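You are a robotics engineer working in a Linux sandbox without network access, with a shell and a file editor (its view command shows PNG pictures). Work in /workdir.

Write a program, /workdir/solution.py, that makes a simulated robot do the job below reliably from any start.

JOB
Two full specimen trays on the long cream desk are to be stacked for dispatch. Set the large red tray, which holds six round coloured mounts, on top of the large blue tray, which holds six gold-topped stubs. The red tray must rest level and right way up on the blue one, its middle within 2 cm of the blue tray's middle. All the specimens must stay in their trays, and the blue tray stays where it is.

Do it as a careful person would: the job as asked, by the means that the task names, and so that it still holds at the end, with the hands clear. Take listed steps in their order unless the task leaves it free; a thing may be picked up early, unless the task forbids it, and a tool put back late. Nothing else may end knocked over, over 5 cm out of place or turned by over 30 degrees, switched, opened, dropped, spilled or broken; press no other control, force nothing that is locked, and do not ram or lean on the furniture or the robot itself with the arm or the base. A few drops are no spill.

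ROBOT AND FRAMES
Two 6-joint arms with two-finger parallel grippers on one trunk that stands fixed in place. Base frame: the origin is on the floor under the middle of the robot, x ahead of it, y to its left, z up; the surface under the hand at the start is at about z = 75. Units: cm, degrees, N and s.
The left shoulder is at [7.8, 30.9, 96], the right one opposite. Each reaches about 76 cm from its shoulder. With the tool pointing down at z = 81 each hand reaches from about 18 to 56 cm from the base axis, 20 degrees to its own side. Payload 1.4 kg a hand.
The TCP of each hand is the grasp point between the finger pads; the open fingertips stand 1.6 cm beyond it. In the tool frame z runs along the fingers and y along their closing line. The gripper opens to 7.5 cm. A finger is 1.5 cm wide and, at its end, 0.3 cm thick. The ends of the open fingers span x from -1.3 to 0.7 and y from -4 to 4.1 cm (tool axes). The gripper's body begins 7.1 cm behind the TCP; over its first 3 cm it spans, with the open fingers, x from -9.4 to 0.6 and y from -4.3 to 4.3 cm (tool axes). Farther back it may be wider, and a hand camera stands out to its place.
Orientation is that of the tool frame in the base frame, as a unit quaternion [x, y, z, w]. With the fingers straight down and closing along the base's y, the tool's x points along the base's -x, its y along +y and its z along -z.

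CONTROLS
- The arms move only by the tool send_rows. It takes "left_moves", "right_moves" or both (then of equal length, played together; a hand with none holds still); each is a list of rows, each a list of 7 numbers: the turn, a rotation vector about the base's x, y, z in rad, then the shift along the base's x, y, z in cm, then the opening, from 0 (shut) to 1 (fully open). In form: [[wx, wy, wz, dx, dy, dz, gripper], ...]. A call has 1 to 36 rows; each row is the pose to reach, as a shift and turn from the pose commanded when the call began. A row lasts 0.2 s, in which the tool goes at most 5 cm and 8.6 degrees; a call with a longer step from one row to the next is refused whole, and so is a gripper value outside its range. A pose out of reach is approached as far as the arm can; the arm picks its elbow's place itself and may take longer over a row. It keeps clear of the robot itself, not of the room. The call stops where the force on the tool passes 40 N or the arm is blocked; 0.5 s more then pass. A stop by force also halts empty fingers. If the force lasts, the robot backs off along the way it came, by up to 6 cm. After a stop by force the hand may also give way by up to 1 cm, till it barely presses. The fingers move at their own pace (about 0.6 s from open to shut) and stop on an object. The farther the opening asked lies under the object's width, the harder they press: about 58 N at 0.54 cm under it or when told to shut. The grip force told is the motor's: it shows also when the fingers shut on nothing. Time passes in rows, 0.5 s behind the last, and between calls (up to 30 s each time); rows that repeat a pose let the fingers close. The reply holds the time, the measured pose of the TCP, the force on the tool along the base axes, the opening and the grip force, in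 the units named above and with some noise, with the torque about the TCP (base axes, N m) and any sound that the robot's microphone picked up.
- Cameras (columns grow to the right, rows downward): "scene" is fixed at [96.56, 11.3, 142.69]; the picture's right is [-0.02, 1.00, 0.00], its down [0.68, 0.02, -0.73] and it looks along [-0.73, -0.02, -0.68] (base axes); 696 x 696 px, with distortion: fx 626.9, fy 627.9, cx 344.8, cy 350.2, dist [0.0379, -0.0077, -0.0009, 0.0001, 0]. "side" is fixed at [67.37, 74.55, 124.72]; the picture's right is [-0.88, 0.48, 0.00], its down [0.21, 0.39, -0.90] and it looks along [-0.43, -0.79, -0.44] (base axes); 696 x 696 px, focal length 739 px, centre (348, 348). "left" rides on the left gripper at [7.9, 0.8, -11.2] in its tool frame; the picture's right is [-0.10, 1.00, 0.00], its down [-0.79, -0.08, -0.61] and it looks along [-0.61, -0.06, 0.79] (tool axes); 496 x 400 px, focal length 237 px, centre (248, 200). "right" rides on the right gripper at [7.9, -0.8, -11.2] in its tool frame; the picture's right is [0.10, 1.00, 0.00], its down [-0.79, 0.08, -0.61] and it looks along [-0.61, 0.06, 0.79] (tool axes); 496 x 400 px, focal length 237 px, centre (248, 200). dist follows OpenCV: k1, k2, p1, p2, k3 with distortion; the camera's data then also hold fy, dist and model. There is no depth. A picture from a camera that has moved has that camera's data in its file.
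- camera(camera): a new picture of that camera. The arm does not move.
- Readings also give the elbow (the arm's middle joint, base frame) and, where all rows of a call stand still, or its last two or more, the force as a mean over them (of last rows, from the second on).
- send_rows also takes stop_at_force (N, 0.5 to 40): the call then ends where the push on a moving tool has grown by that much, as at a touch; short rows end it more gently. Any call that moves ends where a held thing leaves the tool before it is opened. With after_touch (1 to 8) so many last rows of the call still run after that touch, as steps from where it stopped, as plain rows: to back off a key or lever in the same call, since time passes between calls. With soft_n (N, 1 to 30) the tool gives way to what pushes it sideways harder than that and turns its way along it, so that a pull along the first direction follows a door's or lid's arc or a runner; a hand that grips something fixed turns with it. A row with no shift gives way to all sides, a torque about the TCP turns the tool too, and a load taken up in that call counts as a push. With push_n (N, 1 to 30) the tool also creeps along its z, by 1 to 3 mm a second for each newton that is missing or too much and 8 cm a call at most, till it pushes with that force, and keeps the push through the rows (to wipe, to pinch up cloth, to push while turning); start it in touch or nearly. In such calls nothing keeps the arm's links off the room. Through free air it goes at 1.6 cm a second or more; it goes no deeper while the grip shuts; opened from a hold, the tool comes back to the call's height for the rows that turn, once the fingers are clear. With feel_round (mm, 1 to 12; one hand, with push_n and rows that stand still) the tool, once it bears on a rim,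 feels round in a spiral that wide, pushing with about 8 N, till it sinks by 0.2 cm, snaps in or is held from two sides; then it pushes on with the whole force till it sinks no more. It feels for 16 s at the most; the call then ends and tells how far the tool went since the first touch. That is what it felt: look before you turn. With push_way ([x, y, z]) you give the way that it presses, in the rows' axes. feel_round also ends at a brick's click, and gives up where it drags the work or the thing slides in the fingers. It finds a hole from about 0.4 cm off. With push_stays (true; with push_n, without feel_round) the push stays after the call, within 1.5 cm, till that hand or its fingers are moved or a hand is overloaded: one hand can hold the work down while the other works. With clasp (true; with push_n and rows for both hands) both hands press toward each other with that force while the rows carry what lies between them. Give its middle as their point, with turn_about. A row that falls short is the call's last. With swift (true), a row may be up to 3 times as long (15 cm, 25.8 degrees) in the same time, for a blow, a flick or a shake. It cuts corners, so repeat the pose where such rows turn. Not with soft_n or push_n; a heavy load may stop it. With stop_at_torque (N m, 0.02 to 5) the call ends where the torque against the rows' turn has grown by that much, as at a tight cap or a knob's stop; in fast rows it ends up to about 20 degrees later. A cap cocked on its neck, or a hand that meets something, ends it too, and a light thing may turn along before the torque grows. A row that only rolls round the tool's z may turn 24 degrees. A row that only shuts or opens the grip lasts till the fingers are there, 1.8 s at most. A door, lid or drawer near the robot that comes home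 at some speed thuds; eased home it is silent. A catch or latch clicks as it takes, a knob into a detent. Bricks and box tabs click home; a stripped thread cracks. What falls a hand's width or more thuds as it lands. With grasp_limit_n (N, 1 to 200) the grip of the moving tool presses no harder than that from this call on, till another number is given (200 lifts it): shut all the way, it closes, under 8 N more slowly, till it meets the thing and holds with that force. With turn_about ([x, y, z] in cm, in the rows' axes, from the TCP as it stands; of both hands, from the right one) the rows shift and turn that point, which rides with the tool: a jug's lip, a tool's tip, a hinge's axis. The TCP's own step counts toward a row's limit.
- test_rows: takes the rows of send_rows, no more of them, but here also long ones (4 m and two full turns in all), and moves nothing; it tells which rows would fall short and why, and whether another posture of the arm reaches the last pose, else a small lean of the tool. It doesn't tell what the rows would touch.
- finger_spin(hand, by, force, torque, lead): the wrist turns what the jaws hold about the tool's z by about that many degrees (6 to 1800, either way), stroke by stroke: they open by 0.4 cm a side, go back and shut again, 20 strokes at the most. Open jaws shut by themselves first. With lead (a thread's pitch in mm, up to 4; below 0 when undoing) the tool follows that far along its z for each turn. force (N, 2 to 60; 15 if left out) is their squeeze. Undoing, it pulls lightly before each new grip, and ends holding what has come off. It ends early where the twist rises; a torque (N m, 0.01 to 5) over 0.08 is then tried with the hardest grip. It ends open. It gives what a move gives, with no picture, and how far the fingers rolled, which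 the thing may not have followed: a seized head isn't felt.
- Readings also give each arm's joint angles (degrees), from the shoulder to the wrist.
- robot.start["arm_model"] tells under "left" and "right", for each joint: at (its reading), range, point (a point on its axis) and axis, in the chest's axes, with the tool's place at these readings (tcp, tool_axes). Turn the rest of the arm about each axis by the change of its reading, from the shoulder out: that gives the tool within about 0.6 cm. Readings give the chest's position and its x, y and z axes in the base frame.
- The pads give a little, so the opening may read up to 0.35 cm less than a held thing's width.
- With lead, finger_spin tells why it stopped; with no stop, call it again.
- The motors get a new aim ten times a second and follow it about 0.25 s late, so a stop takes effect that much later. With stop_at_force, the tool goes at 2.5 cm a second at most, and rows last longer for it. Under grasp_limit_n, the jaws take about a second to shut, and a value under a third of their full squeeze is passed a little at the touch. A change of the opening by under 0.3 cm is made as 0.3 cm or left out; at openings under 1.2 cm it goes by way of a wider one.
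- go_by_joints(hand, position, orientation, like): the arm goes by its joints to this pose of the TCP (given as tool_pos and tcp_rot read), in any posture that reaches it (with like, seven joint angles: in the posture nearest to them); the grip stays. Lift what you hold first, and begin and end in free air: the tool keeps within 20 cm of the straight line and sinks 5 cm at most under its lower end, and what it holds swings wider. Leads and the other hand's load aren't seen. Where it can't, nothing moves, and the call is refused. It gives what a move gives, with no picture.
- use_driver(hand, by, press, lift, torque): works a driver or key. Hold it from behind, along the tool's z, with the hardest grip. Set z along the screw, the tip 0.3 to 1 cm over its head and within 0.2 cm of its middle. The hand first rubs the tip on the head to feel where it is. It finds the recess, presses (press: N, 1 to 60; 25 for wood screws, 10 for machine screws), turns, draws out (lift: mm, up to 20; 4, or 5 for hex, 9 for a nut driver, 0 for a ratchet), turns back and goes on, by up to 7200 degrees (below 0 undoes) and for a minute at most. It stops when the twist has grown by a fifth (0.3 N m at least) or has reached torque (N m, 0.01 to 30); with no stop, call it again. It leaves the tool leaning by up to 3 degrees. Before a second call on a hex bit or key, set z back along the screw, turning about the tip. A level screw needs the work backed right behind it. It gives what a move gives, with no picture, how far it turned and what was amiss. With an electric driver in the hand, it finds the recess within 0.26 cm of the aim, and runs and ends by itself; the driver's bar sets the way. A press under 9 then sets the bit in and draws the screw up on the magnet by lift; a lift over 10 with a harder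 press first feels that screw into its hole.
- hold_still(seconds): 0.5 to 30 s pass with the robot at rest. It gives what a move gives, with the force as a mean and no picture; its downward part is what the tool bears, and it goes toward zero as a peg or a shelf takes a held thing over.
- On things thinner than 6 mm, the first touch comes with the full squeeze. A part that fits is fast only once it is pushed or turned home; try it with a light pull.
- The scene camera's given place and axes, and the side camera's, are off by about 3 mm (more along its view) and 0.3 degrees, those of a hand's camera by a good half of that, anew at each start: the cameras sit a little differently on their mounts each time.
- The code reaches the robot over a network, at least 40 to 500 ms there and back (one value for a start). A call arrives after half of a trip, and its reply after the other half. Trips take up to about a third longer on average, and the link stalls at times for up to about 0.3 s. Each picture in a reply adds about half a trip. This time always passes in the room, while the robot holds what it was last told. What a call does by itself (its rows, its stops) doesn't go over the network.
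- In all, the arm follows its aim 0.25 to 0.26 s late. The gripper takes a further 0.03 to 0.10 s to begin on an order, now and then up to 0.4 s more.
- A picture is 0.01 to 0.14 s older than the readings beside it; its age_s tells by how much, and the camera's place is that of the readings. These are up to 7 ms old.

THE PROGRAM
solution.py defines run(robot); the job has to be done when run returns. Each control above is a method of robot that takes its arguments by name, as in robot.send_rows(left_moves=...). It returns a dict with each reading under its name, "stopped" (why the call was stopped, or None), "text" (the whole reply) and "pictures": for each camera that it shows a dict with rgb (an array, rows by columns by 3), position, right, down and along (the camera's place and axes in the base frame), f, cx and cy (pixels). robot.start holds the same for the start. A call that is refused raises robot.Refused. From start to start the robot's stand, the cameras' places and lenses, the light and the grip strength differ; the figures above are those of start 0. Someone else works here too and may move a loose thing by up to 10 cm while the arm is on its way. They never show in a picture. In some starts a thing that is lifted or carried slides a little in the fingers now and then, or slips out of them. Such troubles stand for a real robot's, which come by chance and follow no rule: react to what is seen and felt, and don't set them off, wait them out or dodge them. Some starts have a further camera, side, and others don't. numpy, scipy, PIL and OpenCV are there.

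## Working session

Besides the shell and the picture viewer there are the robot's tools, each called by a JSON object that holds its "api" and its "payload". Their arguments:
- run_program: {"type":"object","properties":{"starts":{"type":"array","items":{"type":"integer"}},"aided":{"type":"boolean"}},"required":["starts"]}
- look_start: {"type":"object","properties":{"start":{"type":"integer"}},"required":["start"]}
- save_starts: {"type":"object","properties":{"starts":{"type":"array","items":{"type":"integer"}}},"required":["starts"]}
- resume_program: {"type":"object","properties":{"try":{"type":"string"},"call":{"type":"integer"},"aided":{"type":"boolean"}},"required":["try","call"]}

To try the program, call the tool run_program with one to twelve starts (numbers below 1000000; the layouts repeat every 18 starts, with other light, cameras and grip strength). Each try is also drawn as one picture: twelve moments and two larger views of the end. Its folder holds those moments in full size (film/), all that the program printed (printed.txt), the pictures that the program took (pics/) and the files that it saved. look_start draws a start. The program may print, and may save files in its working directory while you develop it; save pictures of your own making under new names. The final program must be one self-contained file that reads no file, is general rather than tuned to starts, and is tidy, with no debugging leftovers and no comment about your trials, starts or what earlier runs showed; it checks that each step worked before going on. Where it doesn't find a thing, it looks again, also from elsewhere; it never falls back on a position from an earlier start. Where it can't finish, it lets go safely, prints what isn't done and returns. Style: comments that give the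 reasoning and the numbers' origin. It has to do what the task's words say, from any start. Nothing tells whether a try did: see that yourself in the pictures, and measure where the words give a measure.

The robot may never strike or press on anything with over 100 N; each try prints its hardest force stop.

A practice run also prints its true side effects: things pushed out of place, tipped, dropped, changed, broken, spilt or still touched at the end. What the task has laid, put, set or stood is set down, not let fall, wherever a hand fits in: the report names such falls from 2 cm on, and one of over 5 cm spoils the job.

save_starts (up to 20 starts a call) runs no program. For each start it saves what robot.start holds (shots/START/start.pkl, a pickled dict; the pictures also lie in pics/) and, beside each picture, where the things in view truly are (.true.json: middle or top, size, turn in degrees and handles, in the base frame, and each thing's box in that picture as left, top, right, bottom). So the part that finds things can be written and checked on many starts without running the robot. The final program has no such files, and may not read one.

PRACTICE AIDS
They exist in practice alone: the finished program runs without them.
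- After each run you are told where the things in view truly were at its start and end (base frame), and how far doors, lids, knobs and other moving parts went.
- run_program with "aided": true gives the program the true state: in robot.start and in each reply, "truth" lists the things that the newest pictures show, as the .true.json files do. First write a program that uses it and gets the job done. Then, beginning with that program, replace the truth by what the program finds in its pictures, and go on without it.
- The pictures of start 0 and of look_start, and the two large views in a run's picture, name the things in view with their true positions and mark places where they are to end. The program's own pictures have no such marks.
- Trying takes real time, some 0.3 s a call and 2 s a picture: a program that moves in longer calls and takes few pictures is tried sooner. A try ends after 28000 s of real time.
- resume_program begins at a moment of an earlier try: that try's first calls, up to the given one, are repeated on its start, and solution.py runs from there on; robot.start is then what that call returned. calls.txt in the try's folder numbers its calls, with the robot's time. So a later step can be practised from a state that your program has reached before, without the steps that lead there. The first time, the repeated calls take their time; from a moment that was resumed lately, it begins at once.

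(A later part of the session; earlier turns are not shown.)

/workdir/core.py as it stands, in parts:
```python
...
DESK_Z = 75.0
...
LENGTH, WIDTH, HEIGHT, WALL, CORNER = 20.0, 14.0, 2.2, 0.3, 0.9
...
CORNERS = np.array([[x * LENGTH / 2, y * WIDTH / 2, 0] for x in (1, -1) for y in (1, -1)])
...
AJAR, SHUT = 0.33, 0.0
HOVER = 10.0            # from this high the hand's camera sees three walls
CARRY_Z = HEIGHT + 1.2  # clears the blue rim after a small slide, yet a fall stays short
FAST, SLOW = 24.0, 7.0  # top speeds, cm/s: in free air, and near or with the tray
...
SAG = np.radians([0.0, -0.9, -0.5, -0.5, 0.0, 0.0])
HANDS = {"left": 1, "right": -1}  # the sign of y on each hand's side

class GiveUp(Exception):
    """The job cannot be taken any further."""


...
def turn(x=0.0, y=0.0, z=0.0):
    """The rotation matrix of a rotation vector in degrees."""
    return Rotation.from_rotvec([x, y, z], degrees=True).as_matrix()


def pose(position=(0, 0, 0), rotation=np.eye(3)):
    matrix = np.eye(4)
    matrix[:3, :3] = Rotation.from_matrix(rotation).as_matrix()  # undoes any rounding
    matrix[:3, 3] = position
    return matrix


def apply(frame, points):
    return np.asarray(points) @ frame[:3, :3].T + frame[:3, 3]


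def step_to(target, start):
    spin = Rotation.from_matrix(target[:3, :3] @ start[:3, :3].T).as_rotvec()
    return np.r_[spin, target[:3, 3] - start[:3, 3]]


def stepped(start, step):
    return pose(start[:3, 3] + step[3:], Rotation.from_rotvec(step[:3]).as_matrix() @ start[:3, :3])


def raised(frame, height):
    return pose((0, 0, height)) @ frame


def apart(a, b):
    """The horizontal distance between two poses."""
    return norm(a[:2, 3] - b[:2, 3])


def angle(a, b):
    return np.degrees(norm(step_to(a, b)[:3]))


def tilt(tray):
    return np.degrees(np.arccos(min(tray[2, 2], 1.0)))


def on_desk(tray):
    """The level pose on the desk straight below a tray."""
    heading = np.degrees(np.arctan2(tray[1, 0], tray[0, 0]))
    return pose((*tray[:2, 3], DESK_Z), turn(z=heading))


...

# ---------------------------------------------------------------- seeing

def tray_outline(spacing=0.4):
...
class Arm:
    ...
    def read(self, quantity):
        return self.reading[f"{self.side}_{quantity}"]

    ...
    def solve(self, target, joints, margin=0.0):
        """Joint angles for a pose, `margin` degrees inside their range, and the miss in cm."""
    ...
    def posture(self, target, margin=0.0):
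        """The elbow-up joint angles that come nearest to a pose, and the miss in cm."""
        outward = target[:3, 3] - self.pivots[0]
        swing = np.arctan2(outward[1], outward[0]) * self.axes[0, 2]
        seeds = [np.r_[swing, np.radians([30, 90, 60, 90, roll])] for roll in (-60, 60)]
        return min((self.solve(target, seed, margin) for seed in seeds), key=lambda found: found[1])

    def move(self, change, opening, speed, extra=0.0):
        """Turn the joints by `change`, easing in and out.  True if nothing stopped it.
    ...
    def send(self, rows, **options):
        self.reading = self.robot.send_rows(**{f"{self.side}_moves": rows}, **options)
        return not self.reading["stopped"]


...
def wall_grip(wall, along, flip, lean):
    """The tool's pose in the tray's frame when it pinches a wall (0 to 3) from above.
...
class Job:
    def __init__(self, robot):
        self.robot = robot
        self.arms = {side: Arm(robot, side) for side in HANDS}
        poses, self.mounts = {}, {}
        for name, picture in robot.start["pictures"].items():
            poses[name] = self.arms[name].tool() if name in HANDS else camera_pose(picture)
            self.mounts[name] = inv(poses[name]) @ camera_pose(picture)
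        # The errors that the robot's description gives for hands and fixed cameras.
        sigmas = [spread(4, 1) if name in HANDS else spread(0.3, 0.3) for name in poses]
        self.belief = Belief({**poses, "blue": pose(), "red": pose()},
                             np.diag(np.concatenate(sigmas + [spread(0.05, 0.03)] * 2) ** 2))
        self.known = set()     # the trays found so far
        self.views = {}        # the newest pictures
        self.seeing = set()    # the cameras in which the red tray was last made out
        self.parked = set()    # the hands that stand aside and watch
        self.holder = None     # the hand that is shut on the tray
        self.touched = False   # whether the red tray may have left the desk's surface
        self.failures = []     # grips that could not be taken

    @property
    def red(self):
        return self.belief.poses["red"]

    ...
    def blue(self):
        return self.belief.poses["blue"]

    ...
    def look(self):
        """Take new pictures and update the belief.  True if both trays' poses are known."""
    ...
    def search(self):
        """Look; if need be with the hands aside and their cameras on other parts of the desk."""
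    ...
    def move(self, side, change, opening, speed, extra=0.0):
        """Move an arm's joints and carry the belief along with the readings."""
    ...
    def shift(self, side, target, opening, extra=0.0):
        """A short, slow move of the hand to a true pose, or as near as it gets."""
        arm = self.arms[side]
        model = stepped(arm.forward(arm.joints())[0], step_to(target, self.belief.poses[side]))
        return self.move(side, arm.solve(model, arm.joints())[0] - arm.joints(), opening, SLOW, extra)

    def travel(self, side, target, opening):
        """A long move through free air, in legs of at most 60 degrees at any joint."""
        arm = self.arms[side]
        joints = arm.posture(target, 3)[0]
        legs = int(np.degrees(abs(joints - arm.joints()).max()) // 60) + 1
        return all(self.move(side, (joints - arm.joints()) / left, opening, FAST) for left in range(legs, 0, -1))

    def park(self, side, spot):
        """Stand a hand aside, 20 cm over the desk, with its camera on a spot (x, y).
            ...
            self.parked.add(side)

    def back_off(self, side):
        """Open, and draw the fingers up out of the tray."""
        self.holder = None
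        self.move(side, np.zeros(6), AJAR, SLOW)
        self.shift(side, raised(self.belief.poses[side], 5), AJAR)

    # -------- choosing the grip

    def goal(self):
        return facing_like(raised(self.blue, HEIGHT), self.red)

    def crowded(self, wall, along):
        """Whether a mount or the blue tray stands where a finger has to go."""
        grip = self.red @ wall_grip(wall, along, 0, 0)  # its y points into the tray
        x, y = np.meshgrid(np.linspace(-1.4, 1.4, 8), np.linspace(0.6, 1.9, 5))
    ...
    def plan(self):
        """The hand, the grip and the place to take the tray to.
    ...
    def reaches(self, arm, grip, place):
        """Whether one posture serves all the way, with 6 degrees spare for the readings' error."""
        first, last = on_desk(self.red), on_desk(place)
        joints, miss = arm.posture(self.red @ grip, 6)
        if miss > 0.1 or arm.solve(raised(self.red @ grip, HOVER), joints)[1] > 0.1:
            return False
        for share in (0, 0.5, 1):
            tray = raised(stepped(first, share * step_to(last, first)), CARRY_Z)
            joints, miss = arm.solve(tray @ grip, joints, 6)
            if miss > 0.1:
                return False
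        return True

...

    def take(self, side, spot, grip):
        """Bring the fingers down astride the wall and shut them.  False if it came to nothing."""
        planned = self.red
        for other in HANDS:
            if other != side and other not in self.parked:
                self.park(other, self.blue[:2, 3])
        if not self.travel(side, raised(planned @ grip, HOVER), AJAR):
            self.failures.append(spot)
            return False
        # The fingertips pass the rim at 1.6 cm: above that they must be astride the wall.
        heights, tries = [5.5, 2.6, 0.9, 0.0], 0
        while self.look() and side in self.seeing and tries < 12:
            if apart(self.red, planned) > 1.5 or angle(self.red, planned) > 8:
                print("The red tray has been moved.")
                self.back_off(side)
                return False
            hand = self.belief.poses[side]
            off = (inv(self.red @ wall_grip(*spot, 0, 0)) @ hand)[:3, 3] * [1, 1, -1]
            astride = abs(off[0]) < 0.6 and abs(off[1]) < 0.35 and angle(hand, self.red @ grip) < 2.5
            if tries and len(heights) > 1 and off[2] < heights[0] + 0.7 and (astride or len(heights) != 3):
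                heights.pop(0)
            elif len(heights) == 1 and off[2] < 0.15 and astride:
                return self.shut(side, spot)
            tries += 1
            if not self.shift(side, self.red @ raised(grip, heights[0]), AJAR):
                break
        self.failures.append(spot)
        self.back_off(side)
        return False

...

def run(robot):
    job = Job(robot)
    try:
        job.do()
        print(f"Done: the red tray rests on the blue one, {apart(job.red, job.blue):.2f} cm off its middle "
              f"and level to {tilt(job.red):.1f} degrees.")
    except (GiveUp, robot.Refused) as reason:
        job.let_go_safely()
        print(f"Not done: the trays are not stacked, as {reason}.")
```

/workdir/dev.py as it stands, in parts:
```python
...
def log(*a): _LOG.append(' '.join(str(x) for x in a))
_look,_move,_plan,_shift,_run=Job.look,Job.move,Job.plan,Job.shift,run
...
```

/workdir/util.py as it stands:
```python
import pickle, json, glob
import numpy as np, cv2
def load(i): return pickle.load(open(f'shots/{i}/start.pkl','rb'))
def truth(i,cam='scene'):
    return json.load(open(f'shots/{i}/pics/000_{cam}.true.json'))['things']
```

```bash
cd /workdir && cat > lg.py <<'E'
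import sys,re,glob
d=glob.glob('runs/%s'%sys.argv[1])[0]; L=open(d+'/log.txt').read().split('\n')
a=int(sys.argv[2]) if len(sys.argv)>2 else 0; b=int(sys.argv[3]) if len(sys.argv)>3 else 9999
for k,l in enumerate(L[a:b],a):
    l=re.sub(r'blue \[.*?\] ','',l) if len(sys.argv)<5 else l
    l=re.sub(r'\[(-?\d+\.\d+, ){6}-?\d+\.\d+\]','',l) if 'shift' in l and len(sys.argv)<5 else l
    print(k,l.strip().replace('None ','').replace('-0.0 ','0 ').replace('0.0 ','0 ') if False else l.strip().replace('None ',''))
E
python3 lg.py 008_start2 10 40; echo; python3 lg.py 008_start18 0 60
```

```text
10 look True red [53.90 16.55 74.99|45.1 -0.0 -0.0] rel [33.15 0.04 -2.22|0.0 -0.0 -0.0] sc105/1 ri97/0 le68/0 si152/0 | sc144/4 ri135/0 le0/0 si139/2
11 shift left [-0.08 -0.11 -0.95|0.1 0.0 -0.1] miss [-0.01 0.10 0.10|-0.1 -0.0 0.1] [0.6, -0.3, 3.9] 2.43  t 17.9
12 look True red [53.91 16.55 74.99|45.1 -0.0 -0.0] rel [33.16 0.04 -2.22|0.0 -0.0 -0.0] sc104/1 ri97/0 le64/0 si148/0 | sc144/4 ri135/0 le0/0 si138/1
13 shift left [0.00 0.00 3.41|-0.0 0.0 0.0] miss [-0.63 0.15 -0.43|0.4 1.2 -0.0] [-1.9, 1.2, -4.7] 0.26  t 23.8
14 look True red [53.15 16.69 77.76|44.7 0.7 1.2] rel [32.73 0.68 0.56|-0.4 0.7 1.2] sc85/0 ri81/1 le49/0 si89/3 | sc144/3 ri136/0 le0/0 si139/2 depth 1.47
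15 shift left [-0.06 0.02 0.49|-0.4 -1.3 0.0] miss [0.07 -0.01 0.01|0.1 -0.1 0.0] [5.5, -1.7, -3.1] 0.26  t 26.2
16 look True red [53.19 16.67 78.42|44.6 -0.1 -0.0] rel [32.74 0.64 1.21|-0.5 -0.1 -0.0] sc96/0 ri79/0 le50/0 si99/2 | sc142/4 ri135/0 le0/0 si139/2 depth 1.47
17 shift left [-5.67 -5.92 -0.02|-0.1 0.1 0.1] miss [0.06 0.14 0.31|0.2 -0.1 -0.6] [5.5, -1.4, -3.6] 0.26  t 30.2
18 look True red [47.55 10.70 78.69|44.2 0.0 -0.4] rel [24.53 0.42 1.49|-0.9 0.0 -0.5] sc100/0 ri103/3 le48/0 si101/1 | sc120/5 ri134/0 le0/0 si139/2 depth 1.46
19 shift left [-5.69 -5.93 -0.24|0.3 0.3 0.3] miss [0.09 0.24 0.08|0.7 -0.2 0.1] [2.9, -1.5, -3.2] 0.22  t 34.2
20 look True red [41.96 4.85 77.95|44.6 -2.7 0.4] rel [16.44 0.24 0.74|-0.5 -2.7 0.4] sc87/0 ri110/7 le51/0 si90/1 | sc101/1 ri101/1 le0/0 si99/2 depth 1.12
21 shift left [0.08 0.11 0.40|-2.2 1.6 -0.0] miss [0.01 0.12 -0.13|0.4 -0.1 0.6] [-0.7, -0.4, -4.5] 0.22  t 36.7
22 look True red [41.95 4.91 78.28|44.9 -0.3 0.1] rel [16.48 0.29 1.07|-0.1 -0.3 0.1] sc87/0 ri133/4 le51/0 si92/1 | sc98/1 ri100/0 le0/0 si101/2 depth 1.15
23 shift left [-5.72 -5.93 0.10|-0.3 0.1 0.1] miss [0.12 0.07 0.21|-0.1 -0.4 -0.1] [3.9, 0.0, -4.2] 0.22  t 40.6
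24 look True red [36.34 -1.13 78.54|44.9 0.1 -0.5] rel [8.24 -0.00 1.33|-0.1 0.1 -0.6] sc90/0 ri115/6 le33/0 si88/1 | sc83/2 ri79/0 le0/0 si82/4 depth 1.14
25 STOP time_s: 43.7 / left_tool_pos: [31.42, 2.19, 81.66] / left_tcp_rot: [-0.38, 0.916, 0.049, 0.123] / left_contact_force: [-0.2, -0.5, -0.4] / left_moment: [0.03, 0.03, 0.03] / left_opening: 0.0 / left_grasp_force: 37.8 / left_joint angles: [47.8, 31.3, 0.0, 101.7, 47.5, 105.2, 92.9] / left_elbow: [16.59, 18.38, 118.61
26 shift left [-5.82 -5.85 -0.08|0.4 0.3 0.1] miss [4.51 3.30 0.76|-1.6 -1.7 0.0] stopped in row 5 (left hand): the held thing left the tool; the commanded pose is now the measured one [-0.2, -0.5, -0.4] 0.0  t 43.7
27 look True red [36.48 -1.68 77.22|45.5 0.3 -0.1] rel [7.95 -0.53 0.01|0.3 0.3 -0.1] sc80/3 ri136/0 le75/2 si91/0 | sc50/3 ri70/0 le15/0 si64/2
28 shift left [0.00 0.00 5.00|0.0 0.0 0.0] miss [0.01 0.07 0.09|-0.3 -0.2 -0.0] [0.5, 0.0, -3.0] 2.5  t 48.6
29 look True red [36.48 -1.68 77.22|45.4 0.3 -0.1] rel [7.94 -0.50 0.00|0.4 0.3 -0.1] sc83/3 ri138/0 le110/1 si90/0 | sc49/3 ri72/0 le19/0 si70/1
30 PLAN left (1, 0) [0.00 6.85 2.30|-0.0 20.0 180.0] [30.51 -6.95 77.21|45.1 -0.0 0.0]
31 travel left [28.71 4.16 87.97|-179.7 4.1 175.8] [46.2, 25.6, 0.0, 95.6, 59.0, 95.9, 46.7]
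32 travel left [28.50 5.88 88.89|135.5 -0.6 -176.7] [45.2, 25.5, 0.0, 94.4, 60.7, 86.7, 0.7]
33 travel left [29.97 5.87 89.04|91.4 7.8 -170.7] [44.4, 25.1, 0.0, 93.8, 62.1, 77.9, -44.8]
34 travel left [31.47 3.22 89.37|45.4 20.8 -179.4] [43.7, 24.2, 0.0, 93.8, 63.1, 69.2, -91.3]
35 look True red [36.47 -1.69 77.22|45.3 0.2 -0.1] rel [7.94 -0.52 0.00|0.1 0.2 -0.1] sc82/2 ri136/0 le86/1 si89/0 | sc49/6 ri70/0 le58/4 si70/1
36 shift left [0.80 0.55 -4.69|0.5 2.4 0.4] miss [0.18 -0.27 0.06|-0.5 -0.4 -0.3] [-0.1, 0.6, 1.5] 2.5  t 64.5
37 look True red [36.46 -1.70 77.22|45.2 0.1 -0.1] rel [7.93 -0.51 0.00|0.1 0.1 -0.2] sc83/2 ri137/0 le85/3 si91/0 | sc49/6 ri69/0 le41/6 si67/1
38 shift left [-0.22 0.12 -2.88|0.4 0.6 0.3] miss [0.04 0.01 -0.11|-0.0 0.2 0.2] [-1.6, 0.1, 1.2] 2.5  t 67.2
39 look True red [36.46 -1.70 77.22|45.3 0.1 -0.1] rel [7.93 -0.51 0.00|0.2 0.1 -0.1] sc74/2 ri125/2 le82/0 si87/0 | sc50/5 ri69/0 le29/4 si70/2

0 look True red [57.66 5.51 75.00|44.9 0.0 0.0] rel [33.12 -0.01 -2.19|-0.0 0.0 0.0] sc130/0 ri79/0 le89/0 si146/6 | sc131/0 ri134/0 le0/0 si136/8
1 PLAN left (1, 0) [0.00 6.85 2.30|180.0 20.0 -180.0] [34.21 -17.88 77.19|45.0 0.0 -0.0]
2 travel right [30.57 -34.66 94.90|-178.9 -2.1 141.6] [-26.7, 21.0, 0.0, 96.6, 84.4, 57.5, -33.6]
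3 travel left [44.22 32.01 95.10|-158.4 6.9 172.4] [-1.2, 30.8, 0.0, 71.4, 74.0, 99.5, 20.6]
4 travel left [53.37 10.33 87.42|-134.7 19.6 -179.8] [24.0, 59.1, 0.0, 39.4, 74.2, 108.3, 68.1]
5 look True red [57.66 5.55 75.01|44.9 0.0 0.0] rel [33.13 0.01 -2.17|-0.0 0.0 0.0] sc132/0 ri111/0 le91/0 si152/4 | sc134/0 ri161/0 le0/0 si109/9
6 shift left [-0.36 1.17 -4.94|0.3 2.5 2.5] miss [-0.28 -0.03 -0.07|0.5 0.2 -0.0] [-0.6, -0.3, 1.6] 2.52  t 14.5
7 look True red [57.66 5.56 75.01|44.9 0.1 0.0] rel [33.14 -0.01 -2.16|-0.0 0.0 -0.0] sc133/0 ri111/0 le69/0 si145/2 | sc133/0 ri162/0 le0/0 si70/10
8 shift left [0.58 0.03 -3.02|0.3 -0.1 0.3] miss [-0.00 0.07 0.01|-0.2 0.1 -0.0] [-1.6, 0.1, 1.6] 2.52  t 18.2
9 look True red [57.65 5.55 75.02|44.9 0.1 0.0] rel [33.15 -0.01 -2.15|-0.1 0.1 0.0] sc111/0 ri102/5 le69/0 si136/0 | sc138/0 ri160/0 le0/0 si53/6
10 shift left [0.05 -0.21 -1.72|0.7 -0.1 0.2] miss [0.03 -0.00 -0.08|-0.2 -0.1 0.2] [-5.8, 4.1, 1.4] 2.52  t 21.7
11 look True red [57.64 5.55 75.02|44.8 0.1 -0.0] rel [33.15 -0.02 -2.15|-0.2 0.1 0.0] sc104/0 ri96/0 le67/0 si111/4 | sc136/0 ri161/0 le0/0 si56/9
12 shift left [-0.03 -0.13 -0.82|0.1 0.0 -0.6] miss [0.05 0.12 0.17|-0.0 0.0 -0.0] [-2.0, 1.4, 1.6] 2.52  t 25.3
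13 look True red [57.65 5.55 75.02|44.8 0.1 -0.0] rel [33.15 -0.02 -2.15|-0.2 0.1 0.0] sc101/5 ri92/2 le66/0 si105/8 | sc138/0 ri160/0 le0/0 si58/5
14 shift left [-0.04 -0.24 -0.20|0.2 -0.0 0.2] miss [0.06 0.12 0.23|0.1 -0.1 -0.2] [-6.6, 4.5, 1.3] 2.52  t 28.9
15 look True red [57.64 5.54 75.02|44.8 0.1 -0.0] rel [33.15 -0.03 -2.15|-0.2 0.1 0.0] sc98/5 ri93/3 le61/0 si110/12 | sc135/0 ri160/0 le0/0 si55/5
16 shift left [-0.09 -0.14 -0.21|-0.2 0.1 0.1] miss [0.11 0.07 0.19|0.5 -0.2 0.0] [-3.0, 2.3, 2.7] 2.52  t 32.4
17 look True red [57.65 5.53 75.02|44.8 0.1 -0.0] rel [33.14 -0.04 -2.14|-0.2 0.1 0.0] sc100/5 ri92/2 le61/0 si104/8 | sc135/0 ri160/0 le0/0 si55/7
18 shift left [-0.12 -0.07 -0.20|-0.5 0.3 -0.1] miss [0.11 0.05 0.18|0.4 -0.3 0.0] [0.3, 0.7, 3.0] 2.52  t 36.2
19 look True red [57.65 5.52 75.02|44.9 0.1 -0.0] rel [33.14 -0.05 -2.14|-0.1 0.1 0.0] sc101/5 ri91/3 le60/0 si104/10 | sc139/0 ri160/0 le0/0 si56/8
20 shift left [-0.11 -0.08 -0.18|-0.4 0.3 -0.0] miss [0.08 0.05 0.13|0.3 -0.4 0.0] [5.9, -1.9, 4.0] 2.52  t 39.6
21 look True red [57.66 5.50 75.02|44.9 0.1 -0.0] rel [33.13 -0.06 -2.14|-0.1 0.1 0.0] sc102/5 ri92/2 le60/0 si105/8 | sc135/0 ri160/0 le0/0 si54/8
22 shift left [-0.10 -0.07 -0.17|-0.4 0.4 -0.0] miss [0.08 0.03 0.16|0.1 -0.4 0.1] [-7.9, 4.2, 4.5] 2.52  t 43.2
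23 look True red [57.66 5.49 75.02|44.9 0.1 -0.0] rel [33.13 -0.09 -2.14|-0.2 0.1 -0.0] sc101/5 ri91/2 le63/0 si103/7 | sc138/0 ri160/0 le0/0 si57/5
24 shift left [-0.07 -0.06 -0.19|-0.1 0.5 -0.1] miss [0.04 0.00 0.26|0.2 0.0 0.0] [-6.3, 3.6, 3.1] 2.52  t 46.7
25 look True red [57.68 5.45 75.02|44.9 0.1 -0.0] rel [33.11 -0.12 -2.14|-0.1 0.1 -0.0] sc99/1 ri91/3 le63/0 si101/8 | sc137/0 ri160/0 le0/0 si53/7
26 shift left [-0.08 -0.04 -0.21|-0.3 -0.1 -0.0] miss [0.15 0.06 0.13|-0.3 -0.3 0.2] [6.1, -2.0, 3.8] 2.52  t 50.1
27 look True red [57.69 5.41 75.02|45.0 0.1 -0.0] rel [33.09 -0.15 -2.14|-0.1 0.1 -0.0] sc101/5 ri92/3 le62/0 si102/10 | sc130/0 ri160/0 le0/0 si57/8
28 shift left [-0.12 -0.14 -0.17|0.5 0.4 0.1] miss [0.07 0.09 0.24|-0.1 0.1 0.1] [-3.0, 4.1, 5.7] 2.52  t 53.7
29 look True red [57.69 5.39 75.02|44.9 0.1 -0.0] rel [33.08 -0.17 -2.14|-0.1 0.1 -0.0] sc98/2 ri92/2 le62/0 si103/8 | sc137/0 ri160/0 le0/0 si54/9
30 shift left [0.00 0.00 5.00|0.0 0.0 0.0] miss [-0.88 -0.31 -1.76|-0.1 1.4 -0.5] [-0.4, 0.7, -1.9] 2.52  t 60.0
31 look True red [57.68 5.36 75.02|45.1 0.1 -0.0] rel [33.06 -0.19 -2.14|0.1 0.1 -0.0] sc121/0 ri106/4 le74/0 si143/0 | sc133/0 ri161/0 le0/0 si57/11
32 PLAN left (1, -2) [2.00 6.85 2.30|180.0 20.0 -180.0] [34.18 -17.89 77.17|45.0 0.0 -0.0]
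33 travel left [54.55 11.51 87.76|-134.6 19.6 -179.4] [22.2, 61.3, 0.0, 34.4, 76.0, 107.8, 66.2]
34 look True red [57.68 5.34 75.03|45.1 0.1 -0.0] rel [33.05 -0.19 -2.14|0.1 0.1 -0.0] sc130/0 ri108/0 le83/0 si153/1 | sc137/0 ri160/0 le0/0 si98/13
35 shift left [-0.24 0.98 -5.08|1.6 2.6 3.8] miss [-0.12 -0.06 -0.27|-0.3 0.1 0.1] [-2.5, 0.1, 1.3] 2.52  t 68.7
36 look True red [57.68 5.34 75.03|45.1 0.1 -0.0] rel [33.05 -0.19 -2.14|0.1 0.1 -0.0] sc132/0 ri108/0 le69/0 si150/0 | sc133/0 ri160/0 le0/0 si55/18
37 shift left [0.23 -0.02 -2.75|0.5 -0.2 -0.2] miss [-0.05 -0.08 0.08|-0.2 -0.1 -0.0] [-0.5, 1.1, 2.4] 2.52  t 72.2
38 look True red [57.67 5.34 75.02|45.1 0.1 -0.0] rel [33.05 -0.18 -2.13|0.1 0.1 -0.0] sc110/0 ri104/0 le66/0 si135/1 | sc134/0 ri160/0 le0/0 si37/11
39 shift left [0.08 -0.04 -1.88|0.3 0.1 -0.2] miss [-0.10 0.12 -0.22|0.2 0.4 0.1] [-5.3, 1.6, 1.7] 2.52  t 75.6
40 look True red [57.68 5.34 75.03|45.0 0.1 -0.0] rel [33.06 -0.20 -2.13|-0.0 0.1 -0.0] sc99/1 ri103/0 le59/0 si117/5 | sc138/0 ri159/0 le0/0 si39/12
41 shift left [0.21 -0.15 -0.70|-0.1 -0.4 -0.2] miss [-0.06 -0.01 0.27|0.2 0.5 0.1] [-7.5, 4.0, 1.2] 2.52  t 79.1
42 look True red [57.69 5.34 75.03|44.9 0.1 -0.0] rel [33.07 -0.23 -2.13|-0.1 0.1 -0.0] sc93/0 ri94/4 le57/0 si114/4 | sc136/0 ri160/0 le0/0 si45/9
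43 shift left [0.07 0.02 -0.22|-0.3 -0.5 -0.4] miss [0.03 0.04 0.14|-0.1 -0.3 0.1] [4.1, -1.1, 0.9] 2.52  t 82.6
44 look True red [57.70 5.33 75.03|44.9 0.1 -0.0] rel [33.07 -0.22 -2.13|-0.1 0.1 -0.0] sc95/0 ri91/8 le57/0 si113/4 | sc137/0 ri160/0 le0/0 si49/10
45 shift left [0.05 -0.03 -0.17|0.0 0.3 -0.1] miss [0.23 -0.12 0.12|-0.1 -0.7 -0.0] [-8.2, 4.4, 2.0] 2.52  t 86.1
46 look True red [57.70 5.33 75.03|45.0 0.1 -0.0] rel [33.07 -0.23 -2.13|-0.1 0.1 -0.0] sc92/0 ri92/7 le57/0 si114/3 | sc136/0 ri159/0 le0/0 si46/12
47 shift left [-0.28 0.16 -0.16|-0.0 0.7 0.0] miss [0.33 -0.02 0.12|-0.0 -0.7 0.1] [2.5, -1.5, 2.4] 2.52  t 89.6
48 look True red [57.70 5.33 75.03|45.0 0.1 -0.0] rel [33.07 -0.23 -2.13|-0.1 0.1 -0.0] sc93/0 ri91/7 le57/0 si110/3 | sc135/0 ri158/0 le0/0 si48/10
49 shift left [-0.31 0.11 -0.15|0.1 0.8 -0.0] miss [0.28 -0.10 0.19|-0.1 -0.6 0.0] [-5.9, 1.7, 2.1] 2.52  t 93.2
50 look True red [57.70 5.32 75.03|45.0 0.1 -0.0] rel [33.07 -0.23 -2.13|-0.1 0.1 -0.0] sc90/1 ri91/7 le57/0 si114/1 | sc138/0 ri159/0 le0/0 si46/14
51 shift left [-0.30 0.14 -0.17|-0.0 0.5 0.0] miss [0.32 -0.11 0.16|-0.2 -0.6 0.1] [5.7, -2.3, 2.2] 2.52  t 96.7
52 look True red [57.69 5.33 75.03|44.9 0.1 -0.0] rel [33.07 -0.22 -2.13|-0.1 0.1 -0.0] sc92/0 ri91/7 le57/0 si110/3 | sc135/0 ri158/0 le0/0 si46/13
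53 shift left [-0.30 0.15 -0.16|0.1 0.6 -0.1] miss [-0.31 0.07 0.18|0.2 0.3 -0.0] [-6.1, 3.0, 1.1] 2.52  t 100.2
54 look True red [57.67 5.33 75.03|45.0 0.1 -0.0] rel [33.06 -0.21 -2.12|-0.0 0.1 -0.0] sc98/0 ri94/6 le67/0 si108/6 | sc138/0 ri159/0 le0/0 si49/12
55 shift left [0.36 -0.15 -0.20|-0.1 -0.2 0.3] miss [-0.38 0.20 0.26|0.3 1.1 -0.2] [1.1, -0.2, 5.4] 2.52  t 103.8
56 look True red [57.67 5.33 75.03|45.0 0.1 -0.0] rel [33.06 -0.20 -2.12|-0.0 0.1 -0.0] sc95/0 ri93/5 le60/0 si108/6 | sc139/0 ri159/0 le0/0 si47/10
57 shift left [0.34 -0.12 -0.21|-0.3 -1.2 0.3] miss [-0.26 0.10 0.08|-0.1 0.3 -0.3] [4.1, -2.4, 3.8] 2.52  t 107.2
58 look True red [57.69 5.32 75.03|45.0 0.1 -0.0] rel [33.07 -0.22 -2.12|-0.1 0.1 -0.0] sc97/0 ri94/3 le68/0 si108/10 | sc136/0 ri159/0 le0/0 si51/11
59 shift left [0.00 0.00 5.00|0.0 0.0 0.0] miss [-0.20 -0.04 -1.92|0.3 1.0 0.1] [2.1, -1.7, -1.2] 2.52  t 113.0
```

```bash
cd /workdir && cat > st.py <<'E'
import sys,re,glob
for d in sorted(glob.glob('runs/%s*'%sys.argv[1]),key=lambda x:(x[:8],int(x.split('start')[1]))):
    L=open(d+'/log.txt').read().split('\n')
    looks=[l for l in L if 'look' in l]
    dep=[float(l.split('depth')[1]) for l in looks if 'depth' in l]
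    z=[float(re.search(r'red \[\S+ \S+ (\S+)\|',l).group(1))-75 for l in looks if 'depth' in l]
    B=[[float(x) for x in re.search(r'blue \[(\S+) (\S+) (\S+)\|(\S+)',l).groups()] for l in looks]
    print(d[5:],'side' if ' si' in looks[0] else 'NOSIDE','plans',sum('PLAN' in l for l in L),'looks',len(looks),'false',sum('False' in l for l in looks),'stops',sum('STOP' in l for l in L),
      'zmax %.1f'%max(z or [0]),'bluedrift %.2f'%max(((b[0]-B[0][0])**2+(b[1]-B[0][1])**2)**.5 for b in B),'depth',' '.join('%.1f'%x for x in dep),*[l for l in L if 'FAULT' in l])
E
python3 st.py 008
```

```text
008_start2 side plans 2 looks 25 false 0 stops 1 zmax 3.7 bluedrift 0.06 depth 1.5 1.5 1.5 1.1 1.1 1.1 1.5 1.5 1.5 1.1
008_start5 side plans 1 looks 18 false 0 stops 0 zmax 3.6 bluedrift 0.14 depth 1.5 1.5 1.5 1.5 1.0 1.0 1.0 0.9 0.9 0.9
008_start8 side plans 1 looks 16 false 0 stops 0 zmax 3.7 bluedrift 0.18 depth 1.6 1.6 1.7 1.7 1.7 1.7 1.7 1.7
008_start11 side plans 1 looks 16 false 0 stops 0 zmax 3.6 bluedrift 0.14 depth 1.6 1.6 1.6 1.6 1.6 1.6 1.6 1.6
008_start12 side plans 1 looks 16 false 0 stops 0 zmax 3.6 bluedrift 0.10 depth 1.8 1.8 1.8 1.8 1.8 1.8 1.8 1.8
008_start13 side plans 1 looks 15 false 0 stops 0 zmax 3.8 bluedrift 0.20 depth 1.8 1.8 1.9 1.8 1.9 1.9 1.8
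008_start14 side plans 1 looks 17 false 0 stops 0 zmax 3.5 bluedrift 0.20 depth 1.6 1.6 1.0 1.0 1.0 1.0 1.0 1.0 1.0
008_start15 side plans 1 looks 16 false 0 stops 0 zmax 3.6 bluedrift 0.20 depth 1.6 1.6 1.6 1.6 1.6 1.6 1.6 1.6
008_start16 side plans 1 looks 18 false 0 stops 0 zmax 3.5 bluedrift 0.09 depth 1.5 1.5 1.5 1.5 1.5 1.5 1.5 1.5 1.5 1.5
008_start17 side plans 1 looks 17 false 0 stops 0 zmax 3.6 bluedrift 0.11 depth 1.7 1.7 1.2 1.2 1.2 1.2 1.1 1.2 1.3
008_start18 side plans 4 looks 58 false 0 stops 0 zmax 3.7 bluedrift 0.12 depth 1.6 1.5 1.3 1.1 1.1 1.2 1.3 1.3
008_start19 side plans 1 looks 16 false 0 stops 0 zmax 3.7 bluedrift 0.08 depth 1.4 1.5 1.4 1.4 1.5 1.4 1.5 1.5
```

```bash
cd /workdir && cp core.py core_v1.py && python3 - <<'E'
s=open('core.py').read()
s=s.replace('''class GiveUp(Exception):
    """The job cannot be taken any further."""
''','''class Setback(Exception):
    """This attempt has failed: let go, look, and begin again."""


class GiveUp(Exception):
    """The job cannot be taken any further."""
''')
a=s.index("    def back_off(self, side):"); b=s.index("    # -------- choosing the grip")
s=s[:a]+'''    def back_off(self, side):
        """Open, and draw the fingers up out of the tray."""
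        self.holder = None
        self.move(side, np.zeros(6), AJAR, SLOW)
        clear = raised(self.belief.poses[side], 5)
        for _ in range(3):  # an arm that was pressing down first gives up that press
            self.shift(side, clear, AJAR)
            if self.belief.poses[side][2, 3] > clear[2, 3] - 1:
                return

'''+s[b:]
a=s.index("    def take(self, side, spot, grip):"); b=s.index("def run(robot):")
s=s[:a]+'''    def watch(self, side, planned):
        """Look on the way to the red tray, which should still lie as planned."""
        if not (self.look() and side in self.seeing):
            raise Setback("the hand's camera does not show the red tray")
        if apart(self.red, planned) > 1.5 or angle(self.red, planned) > 8:
            self.failures.clear()
            raise Setback("the red tray has been moved")

    def take(self, side, spot, grip):
        """Bring the fingers down astride the wall and shut them."""
        planned = self.red
        self.failures.append(spot)  # until it has worked
        for other in HANDS.keys() - self.parked - {side}:
            self.park(other, self.blue[:2, 3])
        if not self.travel(side, raised(planned @ grip, HOVER), AJAR):
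            raise Setback("the arm was stopped on its way")
        self.watch(side, planned)
        # The fingertips pass the rim 1.6 cm over the grip; by then they must be astride the wall.
        for height in (5.5, 2.6, 0.9, 0.0):
            for attempt in range(3):
                if not self.shift(side, self.red @ raised(grip, height), AJAR):
                    raise Setback("the fingers met something on their way down")
                self.watch(side, planned)
                hand = self.belief.poses[side]
                along, across, below = (inv(self.red @ wall_grip(*spot, 0, 0)) @ hand)[:3, 3]
                astride = abs(along) < 0.8 and abs(across) < 0.4 and angle(hand, self.red @ grip) < 2.5
                # For the full depth push once more, but no further: the hand's camera is
                # some 2 mm off its mount, so the tips may be on the tray's floor already.
                slack = 0.15 if height == 0 and attempt == 0 else 0.7
                if (astride or height > 3) and -below < height + slack:
                    break
            else:
                raise Setback("the fingers did not get astride the wall")
        self.touched = True
        self.arms[side].send([[0, 0, 0, 0, 0, 0, SHUT]] * 4)
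        # On the 3 mm wall the opening reads about 0.25 cm: none is a miss, more is a mount.
        if not 0.1 < self.arms[side].read("opening") < 0.7:
            raise Setback("the fingers did not shut on the wall")
        self.holder = side
        self.failures.pop()

    def steer(self, target, extra=0.0):
        """Move the held tray towards a pose, and see that it is still in the fingers."""
        side = self.holder
        self.shift(side, target @ inv(self.red) @ self.belief.poses[side], SHUT, extra)
        if self.arms[side].read("opening") > 0.1:
            if not (self.look() or self.look()):
                raise GiveUp("the red tray was lost from sight")
            if self.grip_depth() > 0:
                return
        raise Setback("the red tray has slipped out of the fingers")

    def grip_depth(self):
        """How far the fingertips reach down the wall: 1.65 cm in a fresh grip."""
        return HEIGHT + 1.75 - (inv(self.red) @ self.belief.poses[self.holder])[2, 3]

    def carry(self, place):
        """Lift the tray and take it over a place, 9 cm at a time.  Gives where to set it down.

        The weight tips the wrist as it comes on, so the tray goes sideways only once all
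        its corners are seen to be clear of the blue rim.
        """
        origin = on_desk(self.red)
        self.steer(raised(origin, CARRY_Z), SAG)
        for steps in range(20):
            here = on_desk(self.red)
            if place[2, 3] > DESK_Z + 1:
                place = self.goal()
            way = step_to(on_desk(place), here)
            if norm(way[3:]) < 1 and np.degrees(norm(way[:3])) < 3:
                return place
            # With half of the grip gone, take a new one while there is bare desk below.
            if self.grip_depth() < 0.8 and not overlap(here, self.blue):
                print("The red tray has slid in the fingers; setting it down for a new grip.")
                return here
            if steps == 12 and not overlap(origin, self.blue):
                print("This grip does not reach; putting the red tray back for another.")
                self.spare += 6
                place = origin
                continue
            clear = apply(self.red, CORNERS)[:, 2].min() > DESK_Z + HEIGHT + 0.5
            share = clear / np.ceil(max(norm(way[3:]) / 9, np.degrees(norm(way[:3])) / 25))
            self.steer(raised(stepped(here, share * way), CARRY_Z))
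        raise GiveUp("the red tray could not be carried to the blue one")

    def set_down(self, place):
        """Line the tray up 5 mm over its place, then lower it until it stands on all sides."""
        stacking = place[2, 3] > DESK_Z + 1
        for _ in range(3):
            for _ in range(5):
                place = self.goal() if stacking else place
                self.steer(raised(place, 0.55))
                gaps = apply(inv(place) @ self.red, CORNERS)[:, 2]
                if not stacking or (apart(self.red, place) < 0.17 and angle(self.red, place) < 1 and gaps.max() < 1):
                    break
            for _ in range(4):
                # Aiming 2 mm too low costs the soft arm under 1 N and makes sure of the touch.
                self.steer(raised(place, -0.2))
                if apply(inv(place) @ self.red, CORNERS)[:, 2].max() < 0.2:
                    break
            if not stacking or self.stacked(0.3):
                return

    def stacked(self, within):
        """Level on the blue rim: a tray that has tipped in leans by 5 degrees or more."""
        rise = self.red[2, 3] - self.blue[2, 3]
        return apart(self.red, self.blue) < within and abs(rise - HEIGHT) < 0.3 and tilt(self.red) < 2

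    def let_go_safely(self):
        """Lower what is held by feel, 6 cm at most, and open."""
        side = self.holder
        if side:
            self.arms[side].send([[0, 0, 0, 0, 0, -0.3 * k, SHUT] for k in range(1, 21)], stop_at_force=7)
            self.back_off(side)

    def do(self):
        self.search()
        for _ in range(8):
            side, spot, grip, place = self.plan()
            try:
                self.take(side, spot, grip)
                self.set_down(self.carry(place))
            except Setback as reason:
                print(f"Beginning again, as {reason}.")
            self.back_off(side)
            self.search()
            # Up to 4 mm off, two opposite walls carry it; by 5 mm it is worth another go.
            if self.stacked(0.5):
                self.park(side, self.blue[:2, 3])
                self.search()
                if self.stacked(0.5):
                    return
        if not self.stacked(2.0):
            raise GiveUp("the red tray did not come to rest level on the blue one")


'''+s[b:]
s=s.replace('''# ---------------------------------------------------------------- seeing
''','''def overlap(a, b):
    """Whether two trays, seen from above, come within 1 cm of each other."""
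    return not any((apply(inv(one) @ other, CORNERS)[:, axis] * sign > size / 2 + 1).all()
                   for one, other in ((a, b), (b, a)) for axis, size in enumerate((LENGTH, WIDTH)) for sign in (1, -1))


# ---------------------------------------------------------------- seeing
''')
s=s.replace('''        self.failures = []     # grips that could not be taken
''','''        self.failures = []     # grips that could not be taken
        self.spare = 6         # degrees kept in hand at each joint, for the readings' error
''')
s=s.replace('''"""Whether one posture serves all the way, with 6 degrees spare for the readings' error."""''','''"""Whether one posture serves all the way."""''')
s=s.replace("arm.posture(self.red @ grip, 6)","arm.posture(self.red @ grip, self.spare)").replace("arm.solve(tray @ grip, joints, 6)","arm.solve(tray @ grip, joints, self.spare)")
open('core.py','w').write(s)

d=open('dev.py').read()
d=d.replace("def run(robot):\n    try: _run(robot)",'''FAULTS=[]
_steer,_do=Job.steer,Job.do
_F={}
def steer(self,target,extra=0.0):
    f=_F.get('f')
    if f and f[0]=='drop' and not _F.get('done') and apart(target,self.blue)<f[1]+0.5:
        _F['done']=1; side=self.holder
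        T=raised(self.goal()@pose((np.sign((inv(self.goal())@self.red)[0,3])*f[1],f[2],0),turn(z=f[3])),1.2)
        _steer(self,T); _steer(self,T)
        self.arms[side].send([[0,0,0,0,0,0,.3]]*3); self.shift(side,raised(self.belief.poses[side],2),.3); self.arms[side].send([[0,0,0,0,0,0,0]]*3)
        target=self.red
    return _steer(self,target,extra)
def do(self):
    f=_F.get('f')
    if f and f[0]=='put':
        self.search(); side,spot,grip,place=self.plan(); T=self.red@pose((f[1],f[2],0),turn(z=f[3]))
        self.take(side,spot,grip); self.set_down(self.carry(T)); self.back_off(side); self.park(side,self.blue[:2,3]); self.touched=False
        self.belief.poses['red']=T@inv(pose((f[1],f[2],0),turn(z=f[3])))
        _l=Job.look
        def once(s): Job.look=_l; return True
        Job.look=once
    _do(self)
Job.steer,Job.do=steer,do
def run(robot):
    if FAULTS:
        import zlib
        key=round(float(robot.start['right_tool_pos'][0])*100+float(robot.start['left_tool_pos'][1])*100)
        f=_F['f']=FAULTS[KEYS[key]] if key in KEYS else None; log('FAULT',f)
        if f and 'noside' in f: robot.start['pictures'].pop('side',None)
    try: _run(robot)''')
open('dev.py','w').write(d)
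E
cat > mk.py <<'E'
# usage: mk.py "start:fault" ...   (faults only on saved starts)
import sys; from util import *
F=[];K={}
for a in sys.argv[1:]:
    i,f=a.split(':'); s=load(int(i)); k=round(float(s['right_tool_pos'][0])*100+float(s['left_tool_pos'][1])*100)
    assert k not in K; K[k]=len(F); F.append(eval(f))
open('solution.py','w').write(open('core.py').read()+open('dev.py').read().replace('FAULTS=[]','FAULTS=%r;KEYS=%r'%(F,K)))
E
python3 -c "
from util import *
print([(i,'side' in load(i)['pictures'],load(i)['right_tool_pos'][0]) for i in range(18)])"
python3 mk.py "0:('drop',23,0,0)" "1:('drop',16,0.3,1)" "3:('drop',12,-0.6,0)" "4:('drop',3,1,0)" "6:('drop',19,0,0,'noside')" "7:('drop',0.8,-0.8,2)" && python3 -c "import solution"
```

```text
[(0, True, 32.13), (1, True, 35.97), (2, True, 36.84), (3, True, 29.49), (4, True, 31.77), (5, True, 26.51), (6, True, 27.89), (7, True, 29.72), (8, True, 31.01), (9, True, 29.99), (10, True, 37.18), (11, True, 32.2), (12, True, 31.35), (13, True, 32.34), (14, True, 35.76), (15, True, 36.42), (16, True, 31.77), (17, True, 37.04)]
```

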